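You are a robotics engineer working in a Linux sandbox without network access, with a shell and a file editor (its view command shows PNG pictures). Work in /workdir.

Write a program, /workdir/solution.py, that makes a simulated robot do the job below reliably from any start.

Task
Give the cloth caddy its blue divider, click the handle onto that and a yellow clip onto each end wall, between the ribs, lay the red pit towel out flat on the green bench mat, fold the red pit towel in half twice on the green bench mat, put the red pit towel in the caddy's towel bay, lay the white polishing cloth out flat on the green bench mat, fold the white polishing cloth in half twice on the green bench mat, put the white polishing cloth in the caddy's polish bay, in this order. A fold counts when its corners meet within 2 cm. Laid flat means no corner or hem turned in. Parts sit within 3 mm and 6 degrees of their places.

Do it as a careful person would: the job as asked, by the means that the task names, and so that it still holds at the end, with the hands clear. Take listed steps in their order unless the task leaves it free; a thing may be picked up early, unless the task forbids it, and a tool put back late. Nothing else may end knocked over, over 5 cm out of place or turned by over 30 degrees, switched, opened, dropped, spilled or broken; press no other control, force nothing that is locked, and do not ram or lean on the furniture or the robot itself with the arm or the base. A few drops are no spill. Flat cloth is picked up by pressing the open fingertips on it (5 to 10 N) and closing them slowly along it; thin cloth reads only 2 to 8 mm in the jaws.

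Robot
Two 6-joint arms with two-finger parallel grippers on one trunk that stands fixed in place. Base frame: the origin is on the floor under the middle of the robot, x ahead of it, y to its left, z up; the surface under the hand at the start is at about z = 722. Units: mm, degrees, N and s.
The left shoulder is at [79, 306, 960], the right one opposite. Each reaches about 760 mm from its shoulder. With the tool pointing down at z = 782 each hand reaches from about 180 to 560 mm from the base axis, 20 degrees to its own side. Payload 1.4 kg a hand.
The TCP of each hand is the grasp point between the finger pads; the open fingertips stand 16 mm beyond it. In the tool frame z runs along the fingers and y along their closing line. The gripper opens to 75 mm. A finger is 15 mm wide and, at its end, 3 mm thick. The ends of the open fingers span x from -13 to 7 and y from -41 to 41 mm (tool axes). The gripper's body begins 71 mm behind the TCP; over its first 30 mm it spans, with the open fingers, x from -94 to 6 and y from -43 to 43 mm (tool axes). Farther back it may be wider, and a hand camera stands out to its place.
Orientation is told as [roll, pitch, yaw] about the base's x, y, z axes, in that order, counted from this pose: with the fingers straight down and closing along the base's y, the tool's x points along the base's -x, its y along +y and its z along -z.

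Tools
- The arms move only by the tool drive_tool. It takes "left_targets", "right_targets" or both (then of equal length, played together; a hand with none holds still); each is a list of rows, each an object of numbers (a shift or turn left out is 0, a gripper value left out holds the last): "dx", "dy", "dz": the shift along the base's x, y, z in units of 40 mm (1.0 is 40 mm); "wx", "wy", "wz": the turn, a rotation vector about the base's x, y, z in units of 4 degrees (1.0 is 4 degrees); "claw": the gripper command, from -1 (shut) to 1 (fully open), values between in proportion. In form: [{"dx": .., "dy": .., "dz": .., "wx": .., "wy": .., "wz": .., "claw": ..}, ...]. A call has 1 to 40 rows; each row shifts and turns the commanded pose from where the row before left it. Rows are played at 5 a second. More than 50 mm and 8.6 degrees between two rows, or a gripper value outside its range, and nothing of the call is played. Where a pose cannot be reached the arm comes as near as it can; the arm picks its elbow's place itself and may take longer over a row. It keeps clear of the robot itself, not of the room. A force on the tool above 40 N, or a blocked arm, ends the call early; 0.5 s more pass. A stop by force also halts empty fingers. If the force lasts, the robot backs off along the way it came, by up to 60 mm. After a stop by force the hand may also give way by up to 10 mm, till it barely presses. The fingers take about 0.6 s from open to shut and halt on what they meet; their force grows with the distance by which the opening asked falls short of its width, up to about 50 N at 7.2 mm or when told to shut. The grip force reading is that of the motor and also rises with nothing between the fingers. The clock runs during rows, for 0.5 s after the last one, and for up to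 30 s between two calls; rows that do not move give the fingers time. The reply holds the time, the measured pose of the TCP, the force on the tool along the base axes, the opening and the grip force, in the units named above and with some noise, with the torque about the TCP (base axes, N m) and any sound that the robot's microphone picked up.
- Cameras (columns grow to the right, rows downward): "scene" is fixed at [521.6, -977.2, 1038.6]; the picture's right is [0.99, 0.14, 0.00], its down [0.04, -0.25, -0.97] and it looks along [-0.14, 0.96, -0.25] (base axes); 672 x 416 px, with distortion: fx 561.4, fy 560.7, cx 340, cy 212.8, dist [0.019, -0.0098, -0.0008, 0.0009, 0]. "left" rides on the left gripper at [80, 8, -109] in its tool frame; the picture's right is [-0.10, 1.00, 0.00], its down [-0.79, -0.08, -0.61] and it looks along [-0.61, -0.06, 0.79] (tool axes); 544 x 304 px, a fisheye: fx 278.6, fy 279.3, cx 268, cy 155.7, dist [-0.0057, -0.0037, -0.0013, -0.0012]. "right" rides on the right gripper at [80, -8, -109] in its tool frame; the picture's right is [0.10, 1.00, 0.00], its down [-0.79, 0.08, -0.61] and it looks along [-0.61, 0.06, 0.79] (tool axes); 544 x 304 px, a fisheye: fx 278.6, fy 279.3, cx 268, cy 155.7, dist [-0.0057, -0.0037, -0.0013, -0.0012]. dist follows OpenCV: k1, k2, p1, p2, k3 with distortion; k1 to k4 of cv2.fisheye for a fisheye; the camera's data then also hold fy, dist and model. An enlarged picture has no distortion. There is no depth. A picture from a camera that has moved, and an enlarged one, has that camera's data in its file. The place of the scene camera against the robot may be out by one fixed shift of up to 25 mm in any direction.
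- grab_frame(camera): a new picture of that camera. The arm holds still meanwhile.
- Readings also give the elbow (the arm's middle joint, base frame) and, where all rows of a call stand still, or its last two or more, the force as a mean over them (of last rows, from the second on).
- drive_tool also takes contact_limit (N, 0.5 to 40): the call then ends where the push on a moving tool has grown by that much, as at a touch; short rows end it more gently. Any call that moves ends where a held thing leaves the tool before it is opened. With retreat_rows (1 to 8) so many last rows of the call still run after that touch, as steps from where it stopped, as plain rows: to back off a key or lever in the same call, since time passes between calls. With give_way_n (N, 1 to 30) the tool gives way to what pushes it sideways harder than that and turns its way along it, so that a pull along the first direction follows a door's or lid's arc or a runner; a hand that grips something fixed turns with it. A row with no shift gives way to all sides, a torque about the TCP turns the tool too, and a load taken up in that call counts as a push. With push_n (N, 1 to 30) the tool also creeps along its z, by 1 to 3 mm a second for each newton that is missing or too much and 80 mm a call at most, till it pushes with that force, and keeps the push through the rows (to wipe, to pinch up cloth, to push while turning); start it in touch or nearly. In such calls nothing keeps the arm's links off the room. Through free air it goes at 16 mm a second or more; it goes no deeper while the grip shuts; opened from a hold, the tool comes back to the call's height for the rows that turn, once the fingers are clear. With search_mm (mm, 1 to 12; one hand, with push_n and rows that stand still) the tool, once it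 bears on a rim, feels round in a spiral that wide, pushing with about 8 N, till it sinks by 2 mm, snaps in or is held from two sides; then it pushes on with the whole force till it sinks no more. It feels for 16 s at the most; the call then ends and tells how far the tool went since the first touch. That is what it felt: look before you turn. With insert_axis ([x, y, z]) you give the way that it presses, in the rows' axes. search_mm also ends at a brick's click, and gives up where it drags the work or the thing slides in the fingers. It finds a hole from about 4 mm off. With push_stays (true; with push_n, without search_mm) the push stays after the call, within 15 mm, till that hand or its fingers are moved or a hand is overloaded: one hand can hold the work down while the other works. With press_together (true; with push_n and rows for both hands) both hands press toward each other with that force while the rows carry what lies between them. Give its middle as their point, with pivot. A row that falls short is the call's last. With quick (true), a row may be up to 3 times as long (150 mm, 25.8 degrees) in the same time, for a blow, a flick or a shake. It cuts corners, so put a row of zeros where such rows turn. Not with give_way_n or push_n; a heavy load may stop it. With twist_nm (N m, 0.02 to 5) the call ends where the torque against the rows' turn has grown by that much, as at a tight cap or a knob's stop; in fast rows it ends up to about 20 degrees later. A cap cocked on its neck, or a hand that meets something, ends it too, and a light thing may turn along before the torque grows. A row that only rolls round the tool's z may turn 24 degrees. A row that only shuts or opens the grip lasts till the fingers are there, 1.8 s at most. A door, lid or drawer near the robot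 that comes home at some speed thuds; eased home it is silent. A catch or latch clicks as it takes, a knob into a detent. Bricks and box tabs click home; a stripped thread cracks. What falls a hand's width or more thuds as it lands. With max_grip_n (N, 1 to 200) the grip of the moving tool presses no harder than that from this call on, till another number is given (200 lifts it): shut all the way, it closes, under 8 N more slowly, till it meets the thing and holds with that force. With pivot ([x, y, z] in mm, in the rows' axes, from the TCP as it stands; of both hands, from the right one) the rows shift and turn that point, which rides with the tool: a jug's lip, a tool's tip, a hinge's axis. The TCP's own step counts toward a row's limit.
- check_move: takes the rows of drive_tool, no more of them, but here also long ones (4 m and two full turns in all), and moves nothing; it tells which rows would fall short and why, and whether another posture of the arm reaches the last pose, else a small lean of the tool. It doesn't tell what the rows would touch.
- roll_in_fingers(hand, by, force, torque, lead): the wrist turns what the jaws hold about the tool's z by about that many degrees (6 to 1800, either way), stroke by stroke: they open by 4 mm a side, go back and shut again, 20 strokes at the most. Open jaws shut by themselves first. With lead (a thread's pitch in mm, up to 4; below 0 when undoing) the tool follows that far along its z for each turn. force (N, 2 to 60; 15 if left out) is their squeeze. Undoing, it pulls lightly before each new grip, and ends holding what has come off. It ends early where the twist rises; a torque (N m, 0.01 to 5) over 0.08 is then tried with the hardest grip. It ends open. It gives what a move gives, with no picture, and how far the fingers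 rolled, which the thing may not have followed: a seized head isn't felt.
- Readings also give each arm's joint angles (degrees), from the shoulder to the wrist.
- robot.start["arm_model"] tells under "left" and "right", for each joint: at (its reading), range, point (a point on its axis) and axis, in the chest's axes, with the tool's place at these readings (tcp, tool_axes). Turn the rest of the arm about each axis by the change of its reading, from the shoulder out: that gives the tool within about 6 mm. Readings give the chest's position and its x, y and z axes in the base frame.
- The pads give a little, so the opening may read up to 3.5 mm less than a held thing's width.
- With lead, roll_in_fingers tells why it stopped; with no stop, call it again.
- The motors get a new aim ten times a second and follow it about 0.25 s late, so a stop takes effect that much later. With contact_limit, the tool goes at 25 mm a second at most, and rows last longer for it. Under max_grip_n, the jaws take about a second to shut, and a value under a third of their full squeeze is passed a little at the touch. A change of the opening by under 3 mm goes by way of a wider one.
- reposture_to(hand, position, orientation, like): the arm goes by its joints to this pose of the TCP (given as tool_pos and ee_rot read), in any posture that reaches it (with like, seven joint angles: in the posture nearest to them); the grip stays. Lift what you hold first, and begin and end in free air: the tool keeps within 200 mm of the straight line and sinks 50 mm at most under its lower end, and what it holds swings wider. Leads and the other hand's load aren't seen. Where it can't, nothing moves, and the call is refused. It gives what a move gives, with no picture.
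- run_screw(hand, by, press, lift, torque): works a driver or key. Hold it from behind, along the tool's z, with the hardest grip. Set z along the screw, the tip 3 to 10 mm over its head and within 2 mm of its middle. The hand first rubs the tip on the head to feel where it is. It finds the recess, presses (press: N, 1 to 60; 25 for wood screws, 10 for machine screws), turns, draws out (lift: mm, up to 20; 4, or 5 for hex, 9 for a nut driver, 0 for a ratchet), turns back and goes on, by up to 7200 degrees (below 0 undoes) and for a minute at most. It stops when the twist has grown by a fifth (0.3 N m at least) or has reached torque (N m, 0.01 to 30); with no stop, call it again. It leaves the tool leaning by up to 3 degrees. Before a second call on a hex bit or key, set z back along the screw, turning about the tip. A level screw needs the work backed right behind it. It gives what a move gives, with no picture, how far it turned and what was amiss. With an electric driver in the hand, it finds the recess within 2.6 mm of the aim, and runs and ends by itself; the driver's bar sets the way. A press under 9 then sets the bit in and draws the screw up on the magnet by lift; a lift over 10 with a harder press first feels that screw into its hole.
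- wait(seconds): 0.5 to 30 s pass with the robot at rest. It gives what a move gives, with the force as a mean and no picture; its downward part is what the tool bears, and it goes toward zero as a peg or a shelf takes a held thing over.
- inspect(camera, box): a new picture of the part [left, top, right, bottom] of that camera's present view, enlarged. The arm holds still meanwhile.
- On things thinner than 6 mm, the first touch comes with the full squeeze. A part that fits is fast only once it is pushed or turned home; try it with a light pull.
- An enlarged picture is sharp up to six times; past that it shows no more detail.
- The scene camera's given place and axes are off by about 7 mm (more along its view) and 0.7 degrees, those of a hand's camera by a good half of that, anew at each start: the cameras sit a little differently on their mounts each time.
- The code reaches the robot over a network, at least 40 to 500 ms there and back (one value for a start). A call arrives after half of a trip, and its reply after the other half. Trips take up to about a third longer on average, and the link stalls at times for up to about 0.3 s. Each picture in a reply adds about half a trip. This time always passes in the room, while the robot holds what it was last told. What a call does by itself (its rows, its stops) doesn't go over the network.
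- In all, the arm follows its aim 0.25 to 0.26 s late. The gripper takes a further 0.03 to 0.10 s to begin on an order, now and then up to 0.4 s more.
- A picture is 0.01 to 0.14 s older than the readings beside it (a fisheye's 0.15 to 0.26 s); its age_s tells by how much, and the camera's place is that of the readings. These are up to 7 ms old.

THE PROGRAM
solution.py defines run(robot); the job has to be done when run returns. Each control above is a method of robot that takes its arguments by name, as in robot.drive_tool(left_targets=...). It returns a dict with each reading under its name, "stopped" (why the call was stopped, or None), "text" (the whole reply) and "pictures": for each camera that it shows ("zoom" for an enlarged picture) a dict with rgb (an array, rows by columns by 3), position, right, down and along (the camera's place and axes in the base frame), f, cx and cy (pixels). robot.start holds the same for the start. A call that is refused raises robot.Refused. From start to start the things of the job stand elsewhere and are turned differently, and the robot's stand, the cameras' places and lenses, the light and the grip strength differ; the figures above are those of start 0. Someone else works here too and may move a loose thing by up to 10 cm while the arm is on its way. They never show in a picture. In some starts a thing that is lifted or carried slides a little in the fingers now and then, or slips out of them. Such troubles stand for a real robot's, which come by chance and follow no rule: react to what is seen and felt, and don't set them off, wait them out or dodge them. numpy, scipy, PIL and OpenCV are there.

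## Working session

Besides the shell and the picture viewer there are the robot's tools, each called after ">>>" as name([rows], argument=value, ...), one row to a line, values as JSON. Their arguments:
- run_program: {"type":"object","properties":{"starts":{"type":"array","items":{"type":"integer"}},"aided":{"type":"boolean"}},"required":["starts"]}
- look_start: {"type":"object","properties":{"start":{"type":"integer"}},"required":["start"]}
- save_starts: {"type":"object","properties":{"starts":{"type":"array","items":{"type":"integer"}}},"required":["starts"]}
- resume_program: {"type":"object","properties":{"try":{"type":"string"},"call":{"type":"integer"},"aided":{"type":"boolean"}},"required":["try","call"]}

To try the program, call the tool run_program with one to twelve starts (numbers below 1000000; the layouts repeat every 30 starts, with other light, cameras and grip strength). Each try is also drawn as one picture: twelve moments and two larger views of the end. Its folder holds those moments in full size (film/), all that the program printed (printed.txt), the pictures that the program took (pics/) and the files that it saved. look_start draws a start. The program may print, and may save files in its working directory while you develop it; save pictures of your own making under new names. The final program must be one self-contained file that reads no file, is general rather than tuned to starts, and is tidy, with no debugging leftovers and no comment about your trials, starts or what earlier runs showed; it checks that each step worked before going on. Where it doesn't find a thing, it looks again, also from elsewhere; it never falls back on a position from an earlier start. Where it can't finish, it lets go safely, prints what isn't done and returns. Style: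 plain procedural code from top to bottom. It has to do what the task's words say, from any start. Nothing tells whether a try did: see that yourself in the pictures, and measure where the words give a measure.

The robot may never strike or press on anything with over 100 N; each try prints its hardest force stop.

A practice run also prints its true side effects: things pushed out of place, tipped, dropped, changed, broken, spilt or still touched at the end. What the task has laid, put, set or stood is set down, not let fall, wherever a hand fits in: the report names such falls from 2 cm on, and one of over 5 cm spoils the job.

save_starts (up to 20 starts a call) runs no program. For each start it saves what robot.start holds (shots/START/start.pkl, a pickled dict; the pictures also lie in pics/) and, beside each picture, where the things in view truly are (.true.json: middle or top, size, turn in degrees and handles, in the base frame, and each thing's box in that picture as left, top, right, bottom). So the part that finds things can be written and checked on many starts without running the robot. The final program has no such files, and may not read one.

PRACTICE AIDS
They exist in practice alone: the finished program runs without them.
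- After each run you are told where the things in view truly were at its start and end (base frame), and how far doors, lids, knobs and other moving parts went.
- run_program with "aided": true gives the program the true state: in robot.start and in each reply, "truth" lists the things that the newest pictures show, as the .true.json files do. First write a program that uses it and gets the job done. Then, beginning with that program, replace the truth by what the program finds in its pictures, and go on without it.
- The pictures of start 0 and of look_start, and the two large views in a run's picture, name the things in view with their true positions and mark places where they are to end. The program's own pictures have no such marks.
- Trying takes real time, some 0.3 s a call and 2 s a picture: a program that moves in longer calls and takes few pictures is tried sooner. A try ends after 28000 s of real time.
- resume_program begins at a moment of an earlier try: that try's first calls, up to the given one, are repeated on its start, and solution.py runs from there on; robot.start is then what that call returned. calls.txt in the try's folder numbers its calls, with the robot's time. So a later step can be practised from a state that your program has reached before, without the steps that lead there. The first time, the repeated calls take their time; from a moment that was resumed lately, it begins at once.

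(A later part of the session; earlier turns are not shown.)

View /tmp/w305.png

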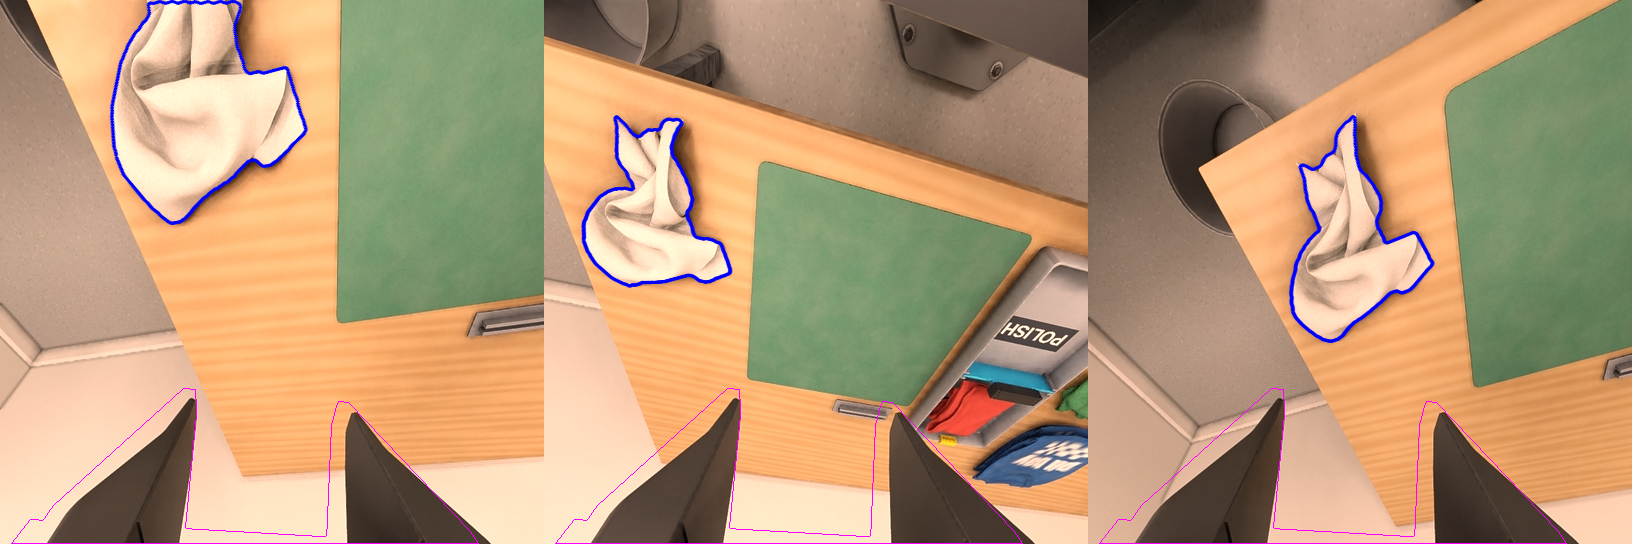

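```bash
cd /workdir && ls runs/028_start240; grep -n "def log" -A6 src/dbg.py | head -12; for d in runs/02[678]_*; do f=$d/log.txt; [ -f $f ] && grep "STACK" $f | grep -B1 "stowed" | grep -v '^--' | sed "s|^|${d:5} |" | cut -c1-130; done | head -120
```

```text
calls.txt
film
film.png
log.pkl
log.txt
pics
printed.txt
solution.py
6:def log(*a):
7-    with open('log.txt','a') as f: print(len(LOG),*[round(x,2) if isinstance(x,float) else {k:round(float(y),2) for k,y in x.items()} if isinstance(x,dict) else x for x in a],file=f)
8-class Spy:
9-    def __init__(s,robot): s.r=robot;s.start=robot.start;s.Refused=robot.Refused;s.note(robot.start)
10-    def note(s,r):
11-        for n in {t['name'] for t in r.get('truth',[])}: TRUTH[n]=[t for t in r['truth'] if t['name']==n]
12-    def __getattr__(s,name):
--
60:def log_cloth(cloth,what):
61-    t=TRUTH[cloth['name']][0];c=own(cloth)
62-    log(what,'open',t['lies_open'],'top',t['top_z'],'own',(c-on_mat(0,0)).round().astype(int).tolist(),'d',[int(length((c[i]-c[j])*FLAT)) for i,j in((0,1),(1,2),(2,3),(3,0),(0,2),(1,3))])
63-def note_shape(cloth,shape):
026_start151 111 STACK before gap 20 (4,0)(-13,10)(-4,7) z [3 5 8 2] 0.26
026_start151 121 STACK stowed gap 128 (-30,-103)(43,-85)(-4,22) z [14  1  1  1] 0.26
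026_start151 273 STACK before gap 12 (5,-5)(-5,1)(-5,-6) z [ 1  3  9 10] 0.27
026_start151 281 STACK stowed gap 39 (-1,12)(-28,19)(-36,16) z [ 1  1 11  9] 0.23
026_start151 281 STACK before gap 39 (-1,12)(-28,19)(-36,16) z [ 1  1 11  9] 0.23
026_start151 291 STACK stowed gap 130 (-2,-66)(22,-92)(-31,27) z [ 5  1  9 14] 0.24
026_start151 446 STACK before gap 26 (5,1)(-3,-22)(-3,4) z [ 1  1 14  8] 0.25
026_start151 454 STACK stowed gap 25 (2,-1)(13,-15)(5,9) z [ 3  1 22 11] 0.23
026_start151 454 STACK before gap 25 (2,-1)(13,-15)(5,9) z [ 3  1 22 11] 0.23
026_start151 462 STACK stowed gap 38 (10,15)(38,5)(29,25) z [ 4  3 18 15] 0.23
026_start151 462 STACK before gap 38 (10,15)(38,5)(29,25) z [ 4  3 18 15] 0.23
026_start151 468 STACK stowed gap 34 (3,11)(24,14)(6,33) z [ 3  6 24 15] 0.22
026_start153 155 STACK before gap 18 (9,-12)(13,-12)(0,-10) z [ 1  7 16 16] 0.27
026_start153 163 STACK stowed gap 136 (-27,-78)(22,-111)(-15,20) z [ 1  1  1 10] 0.23
026_start153 287 STACK before gap 14 (-3,-2)(8,-4)(-6,-1) z [ 1  3 11 14] 0.26
026_start153 295 STACK stowed gap 20 (14,4)(19,6)(2,9) z [ 1  7 14 20] 0.25
026_start153 295 STACK before gap 20 (14,4)(19,6)(2,9) z [ 1  7 14 20] 0.25
026_start153 303 STACK stowed gap 36 (25,8)(28,18)(-8,21) z [ 1  4 22  8] 0.25
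026_start153 303 STACK before gap 36 (25,8)(28,18)(-8,21) z [ 1  4 22  8] 0.25
026_start153 311 STACK stowed gap 71 (-1,-4)(1,0)(-69,13) z [1 4 5 3] 0.24
026_start153 480 STACK before gap 37 (-1,-4)(18,-27)(-9,-1) z [ 6  6  1 20] 0.26
026_start153 486 STACK stowed gap 47 (17,-11)(31,-5)(-11,15) z [ 6  4  7 19] 0.24
026_start156 230 STACK seen gap 14 (2,-7)(4,2)(-10,-1) z [ 5 10 16 24] 0.27 est 13 (-4,1)(2,-7)(4,2)(-9,2)(4,-1)(3,1) stroke (4,0)
026_start156 236 STACK stowed gap 19 (5,-4)(3,6)(-11,7) z [ 5  9 14 29] 0.26
026_start156 325 STACK seen gap 15 (4,0)(9,4)(0,-8) z [ 1  3  7 22] 0.26 est 10 (3,-3)(4,1)(9,3)(-1,-2)(9,3)(9,3) stroke (2,2)
026_start156 331 STACK stowed gap 140 (39,-134)(58,-78)(-3,-34) z [ 3 38 22 23] 0.3
026_start157 237 STACK before gap 12 (9,-6)(4,-5)(4,-11) z [ 1  6 13 14] 0.27
026_start157 245 STACK stowed gap 23 (15,-6)(18,-14)(3,-10) z [ 1  7 14  9] 0.27
026_start157 245 STACK before gap 23 (15,-6)(18,-14)(3,-10) z [ 1  7 14  9] 0.27
026_start157 253 STACK stowed gap 39 (-7,8)(0,-14)(-37,-1) z [ 1 12 21 13] 0.26
026_start157 253 STACK before gap 39 (-7,8)(0,-14)(-37,-1) z [ 1 12 21 13] 0.26
026_start157 261 STACK stowed gap 128 (-26,-121)(32,-119)(-25,-5) z [1 4 2 9] 0.28
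026_start161 205 STACK before gap 22 (11,-5)(-10,2)(-8,1) z [ 1  2  8 14] 0.27
026_start161 213 STACK stowed gap 30 (9,7)(-20,1)(-16,6) z [ 1  1  8 11] 0.27
026_start161 213 STACK before gap 30 (9,7)(-20,1)(-16,6) z [ 1  1  8 11] 0.27
026_start161 221 STACK stowed gap 29 (14,5)(-14,-1)(-13,5) z [ 1  1 10 12] 0.27
026_start161 221 STACK before gap 29 (14,5)(-14,-1)(-13,5) z [ 1  1 10 12] 0.27
026_start161 231 STACK stowed gap 166 (-77,-68)(11,-143)(-25,19) z [6 1 4 8] 0.26
026_start161 364 STACK before gap 14 (4,-4)(10,-6)(-4,-3) z [ 1  9 15 10] 0.26
026_start161 372 STACK stowed gap 13 (-3,2)(-8,-9)(-6,-11) z [ 1 12 22 23] 0.25
026_start161 372 STACK before gap 13 (-3,2)(-8,-9)(-6,-11) z [ 1 12 22 23] 0.25
026_start161 380 STACK stowed gap 17 (2,7)(5,5)(-10,-2) z [ 1  7 10  9] 0.25
026_start161 380 STACK before gap 17 (2,7)(5,5)(-10,-2) z [ 1  7 10  9] 0.25
026_start161 388 STACK stowed gap 19 (-8,-1)(-3,-6)(-14,-13) z [ 1 12 17 10] 0.26
026_start161 388 STACK before gap 19 (-8,-1)(-3,-6)(-14,-13) z [ 1 12 17 10] 0.26
026_start161 396 STACK stowed gap 29 (-10,-6)(0,-22)(-11,-27) z [ 3 11 16 10] 0.26
026_start164 305 STACK seen gap 18 (3,-8)(4,-10)(-12,-13) z [ 3 11 20 24] 0.27 est 17 (-1,2)(2,-6)(5,-12)(-11,-12)(5,-12)(-4,-2) s
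026_start164 311 STACK stowed gap 78 (52,-20)(76,-13)(77,-11) z [ 5  5  6 35] 0.25
026_start164 407 STACK seen gap 15 (5,2)(15,-1)(3,3) z [ 1  3 14 12] 0.26 est 14 (5,2)(5,2)(17,-3)(3,4)(17,-3)(13,-1) stroke (2,0)
026_start164 413 STACK stowed gap 66 (40,-48)(41,18)(17,14) z [ 3  5 -1  5] 0.3
026_start167 306 STACK before gap 25 (1,-4)(-10,19)(-16,4) z [ 2  3  1 22] 0.27
026_start167 314 STACK stowed gap 33 (28,-1)(31,10)(13,1) z [ 3  1  1 23] 0.22
026_start167 314 STACK before gap 33 (28,-1)(31,10)(13,1) z [ 3  1  1 23] 0.22
026_start167 322 STACK stowed gap 31 (20,12)(24,19)(-3,12) z [ 3  1  1 22] 0.23
026_start167 322 STACK before gap 31 (20,12)(24,19)(-3,12) z [ 3  1  1 22] 0.23
026_start167 330 STACK stowed gap 33 (9,23)(17,28)(-5,26) z [ 1  1  1 30] 0.22
026_start167 330 STACK before gap 33 (9,23)(17,28)(-5,26) z [ 1  1  1 30] 0.22
026_start167 338 STACK stowed gap 23 (12,13)(16,17)(-7,15) z [ 8  1  1 26] 0.21
026_start170 153 STACK before gap 13 (9,-9)(3,-10)(-4,-10) z [ 5  3 20 24] 0.27
026_start170 161 STACK stowed gap 15 (-2,6)(-4,-2)(-15,3) z [ 2  3 22 22] 0.24
026_start170 161 STACK before gap 15 (-2,6)(-4,-2)(-15,3) z [ 2  3 22 22] 0.24
026_start170 169 STACK stowed gap 16 (8,5)(5,-3)(-8,3) z [ 2  1 26 24] 0.25
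026_start170 169 STACK before gap 16 (8,5)(5,-3)(-8,3) z [ 2  1 26 24] 0.25
026_start170 177 STACK stowed gap 17 (4,10)(4,1)(-12,6) z [ 2  4 29 33] 0.25
026_start170 177 STACK before gap 17 (4,10)(4,1)(-12,6) z [ 2  4 29 33] 0.25
026_start170 185 STACK stowed gap 17 (4,8)(6,-5)(-11,-1) z [ 3  4 31 38] 0.24
026_start170 359 STACK before gap 18 (-2,-2)(-9,-5)(-18,-2) z [ 1 12 22 28] 0.26
026_start170 367 STACK stowed gap 30 (8,9)(2,8)(-22,4) z [ 1 21 32 36] 0.25
026_start170 367 STACK before gap 30 (8,9)(2,8)(-22,4) z [ 1 21 32 36] 0.25
026_start170 375 STACK stowed gap 44 (14,39)(16,41)(-4,37) z [ 5  5 15 30] 0.23
026_start175 580 STACK seen gap 16 (13,-3)(13,-9)(-1,-8) z [ 4  5 23 28] 0.27 est 15 (1,-2)(12,-1)(15,-9)(2,-9)(15,-10)(10,-5) str
026_start175 586 STACK stowed gap 74 (61,2)(74,8)(71,11) z [ 5  5 12 34] 0.29
026_start230 110 STACK before gap 8 (-1,-2)(4,4)(-1,1) z [ 5  6 13 15] 0.26
026_start230 118 STACK stowed gap 17 (-1,9)(6,16)(-4,14) z [ 3  1 13 12] 0.25
026_start230 118 STACK before gap 17 (-1,9)(6,16)(-4,14) z [ 3  1 13 12] 0.25
026_start230 126 STACK stowed gap 114 (-67,-61)(46,-44)(-22,14) z [8 1 1 3] 0.25
027_start151 105 STACK bay gap 9 (4,-6)(4,-5)(5,-7) z [ 3  6 19 20] 0.19
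027_start151 110 STACK stowed gap 30 (7,-4)(21,-22)(14,-15) z [ 1  5 18 10] 0.26
027_start151 114 STACK bay gap 19 (-3,1)(-3,-18)(-11,-11) z [ 3  8 23 13] 0.21
027_start151 119 STACK stowed gap 18 (-11,8)(-9,-9)(-18,-3) z [ 1  7 20 11] 0.27
027_start151 123 STACK bay gap 24 (-13,8)(-15,-6)(-24,2) z [ 3 10 22 13] 0.21
027_start151 128 STACK stowed gap 27 (-17,12)(-19,-1)(-27,4) z [ 1  7 19 10] 0.25
027_start151 132 STACK bay gap 26 (-13,9)(-17,-4)(-26,3) z [ 3  9 24 14] 0.21
027_start151 137 STACK stowed gap 30 (-18,15)(-20,2)(-29,7) z [ 1  6 19  9] 0.25
027_start151 141 STACK bay gap 38 (-18,14)(-16,-1)(-36,13) z [-1  4 18 33] 0.16
027_start151 146 STACK stowed gap 49 (-20,13)(-22,0)(-48,9) z [ 1  6 21  6] 0.25
027_start153 196 STACK bay gap 13 (0,0)(-13,-2)(-1,-2) z [ 7 14 13 20] 0.2
027_start153 201 STACK stowed gap 13 (5,-4)(-7,-9)(3,-5) z [ 5 10 10 15] 0.24
027_start157 195 STACK bay gap 27 (16,-10)(-2,-12)(11,-25) z [10  7 26 29] 0.17
027_start157 200 STACK stowed gap 25 (7,-6)(-17,1)(-13,-10) z [ 1  7  1 14] 0.25
027_start157 200 STACK before gap 25 (7,-6)(-17,1)(-13,-10) z [ 1  7  1 14] 0.25
027_start157 205 STACK stowed gap 26 (4,-7)(-20,2)(-14,-21) z [-1  6 -1  7] 0.22
027_start162 123 STACK bay gap 31 (-4,-4)(-4,-4)(-24,20) z [ 3  8 10  3] 0.22
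027_start162 128 STACK stowed gap 30 (-6,1)(-7,1)(-22,20) z [1 6 8 1] 0.24
027_start162 132 STACK bay gap 31 (-5,4)(-4,4)(-18,25) z [ 9  8 10  3] 0.19
027_start162 137 STACK stowed gap 30 (-7,4)(-2,-3)(-22,19) z [1 5 8 1] 0.23
027_start162 141 STACK bay gap 37 (-4,13)(-3,10)(-17,33) z [9 7 9 3] 0.18
027_start162 146 STACK stowed gap 41 (-12,20)(-7,12)(-25,33) z [1 3 6 1] 0.23
027_start162 150 STACK bay gap 49 (-6,24)(-5,19)(-23,43) z [3 5 7 3] 0.18
027_start162 155 STACK stowed gap 47 (7,33)(10,26)(-10,46) z [1 3 6 1] 0.23
027_start164 95 STACK before gap 27 (26,-7)(9,0)(0,-3) z [ 3  3 13 26] 0.27
027_start164 106 STACK stowed gap 19 (11,-10)(6,-2)(-6,-2) z [ 8  3 32 38] 0.26
027_start164 106 STACK before gap 19 (11,-10)(6,-2)(-6,-2) z [ 8  3 32 38] 0.26
027_start164 117 STACK stowed gap 23 (19,-12)(7,-5)(-4,-8) z [ 4  9 28 37] 0.27
027_start164 117 STACK before gap 23 (19,-12)(7,-5)(-4,-8) z [ 4  9 28 37] 0.27
027_start164 128 STACK stowed gap 63 (56,-28)(38,-22)(27,-21) z [ 3  3 12 24] 0.3
027_start164 186 STACK before gap 32 (0,-3)(-17,6)(-30,9) z [ 3 11 17 25] 0.27
027_start164 196 STACK stowed gap 50 (-41,-7)(-34,-1)(-50,6) z [ 3  8 44 36] 0.28
027_start165 134 STACK bay gap 22 (-2,1)(-18,-13)(-16,1) z [-1  3  4  6] 0.18
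027_start165 139 STACK stowed gap 22 (-2,3)(-14,-16)(-17,1) z [1 6 6 9] 0.27
027_start165 143 STACK bay gap 25 (-2,0)(-15,-20)(-14,-4) z [-1  6  3  7] 0.18
027_start165 148 STACK stowed gap 27 (-6,5)(-12,-21)(-19,-1) z [1 6 5 8] 0.26
027_start165 152 STACK bay gap 27 (-3,5)(-16,-19)(-17,1) z [-1  4  3  8] 0.16
027_start165 157 STACK stowed gap 28 (-1,3)(-6,-25)(-20,-6) z [1 7 5 9] 0.25
027_start165 161 STACK bay gap 30 (0,4)(-20,-18)(-13,-3) z [-1  6  3 10] 0.16
027_start165 166 STACK stowed gap 33 (-3,4)(-8,-29)(-10,-14) z [1 6 5 9] 0.24
027_start165 170 STACK bay gap 38 (-3,4)(-19,-30)(-14,-18) z [-1  5  2 10] 0.18
027_start165 175 STACK stowed gap 42 (-10,6)(-15,-36)(-14,-21) z [1 6 4 8] 0.25
027_start165 175 STACK before gap 42 (-10,6)(-15,-36)(-14,-21) z [1 6 4 8] 0.25
027_start165 180 STACK stowed gap 44 (-17,10)(-29,-32)(-23,-19) z [-1  3  2  7] 0.24
```

```bash
cd /workdir && head -40 solution.py; grep -n -i -E "note|truth|open\(|pickle|debug|trial|start [0-9]|todo:|imwrite" solution.py | cut -c1-160; python3 -m py_compile solution.py && echo compiled
```

```text
"""Assembles the cloth caddy, then lays out, folds and stows the towel and the polishing cloth.

Lengths are in mm, angles in degrees. A pose is a pair (position, rotation matrix) in the base frame.
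"""
import re

import cv2
import numpy as np
from scipy.linalg import block_diag
from scipy.spatial.transform import Rotation

# ---------------------------------------------------------------- geometry

UP = np.array([0.0, 0.0, 1.0])
FLAT = np.array([1.0, 1.0, 0.0])
S = {}  # what the program knows at present; filled by begin()


def turn(vector):
    return cv2.Rodrigues(np.radians(np.array(vector, float)))[0]


def yaw(angle):
    return turn([0, 0, angle])


def turn_vector(rotation):
    return Rotation.from_matrix(rotation).as_rotvec(degrees=True)


def length(vector):
    return np.linalg.norm(vector, axis=-1)


def unit(vector):
    vector = np.asarray(vector, float)
    return vector / (length(vector)[..., None] + 1e-12)


def bearing(vector):
1794:                trial = dict(states, **{hand: strain(hand, pose, shapes[hand], boxes)})
1795:                total = trial['left'][0] + trial['right'][0] + crowding(trial['left'][1], trial['right'][1])
1797:                    best = total, dict(poses, **{hand: pose}), trial
1867:            for pinch in todo:
1872:        for pinch in todo:
1877:        for pinch in todo:
1882:        if not todo:
compiled
```

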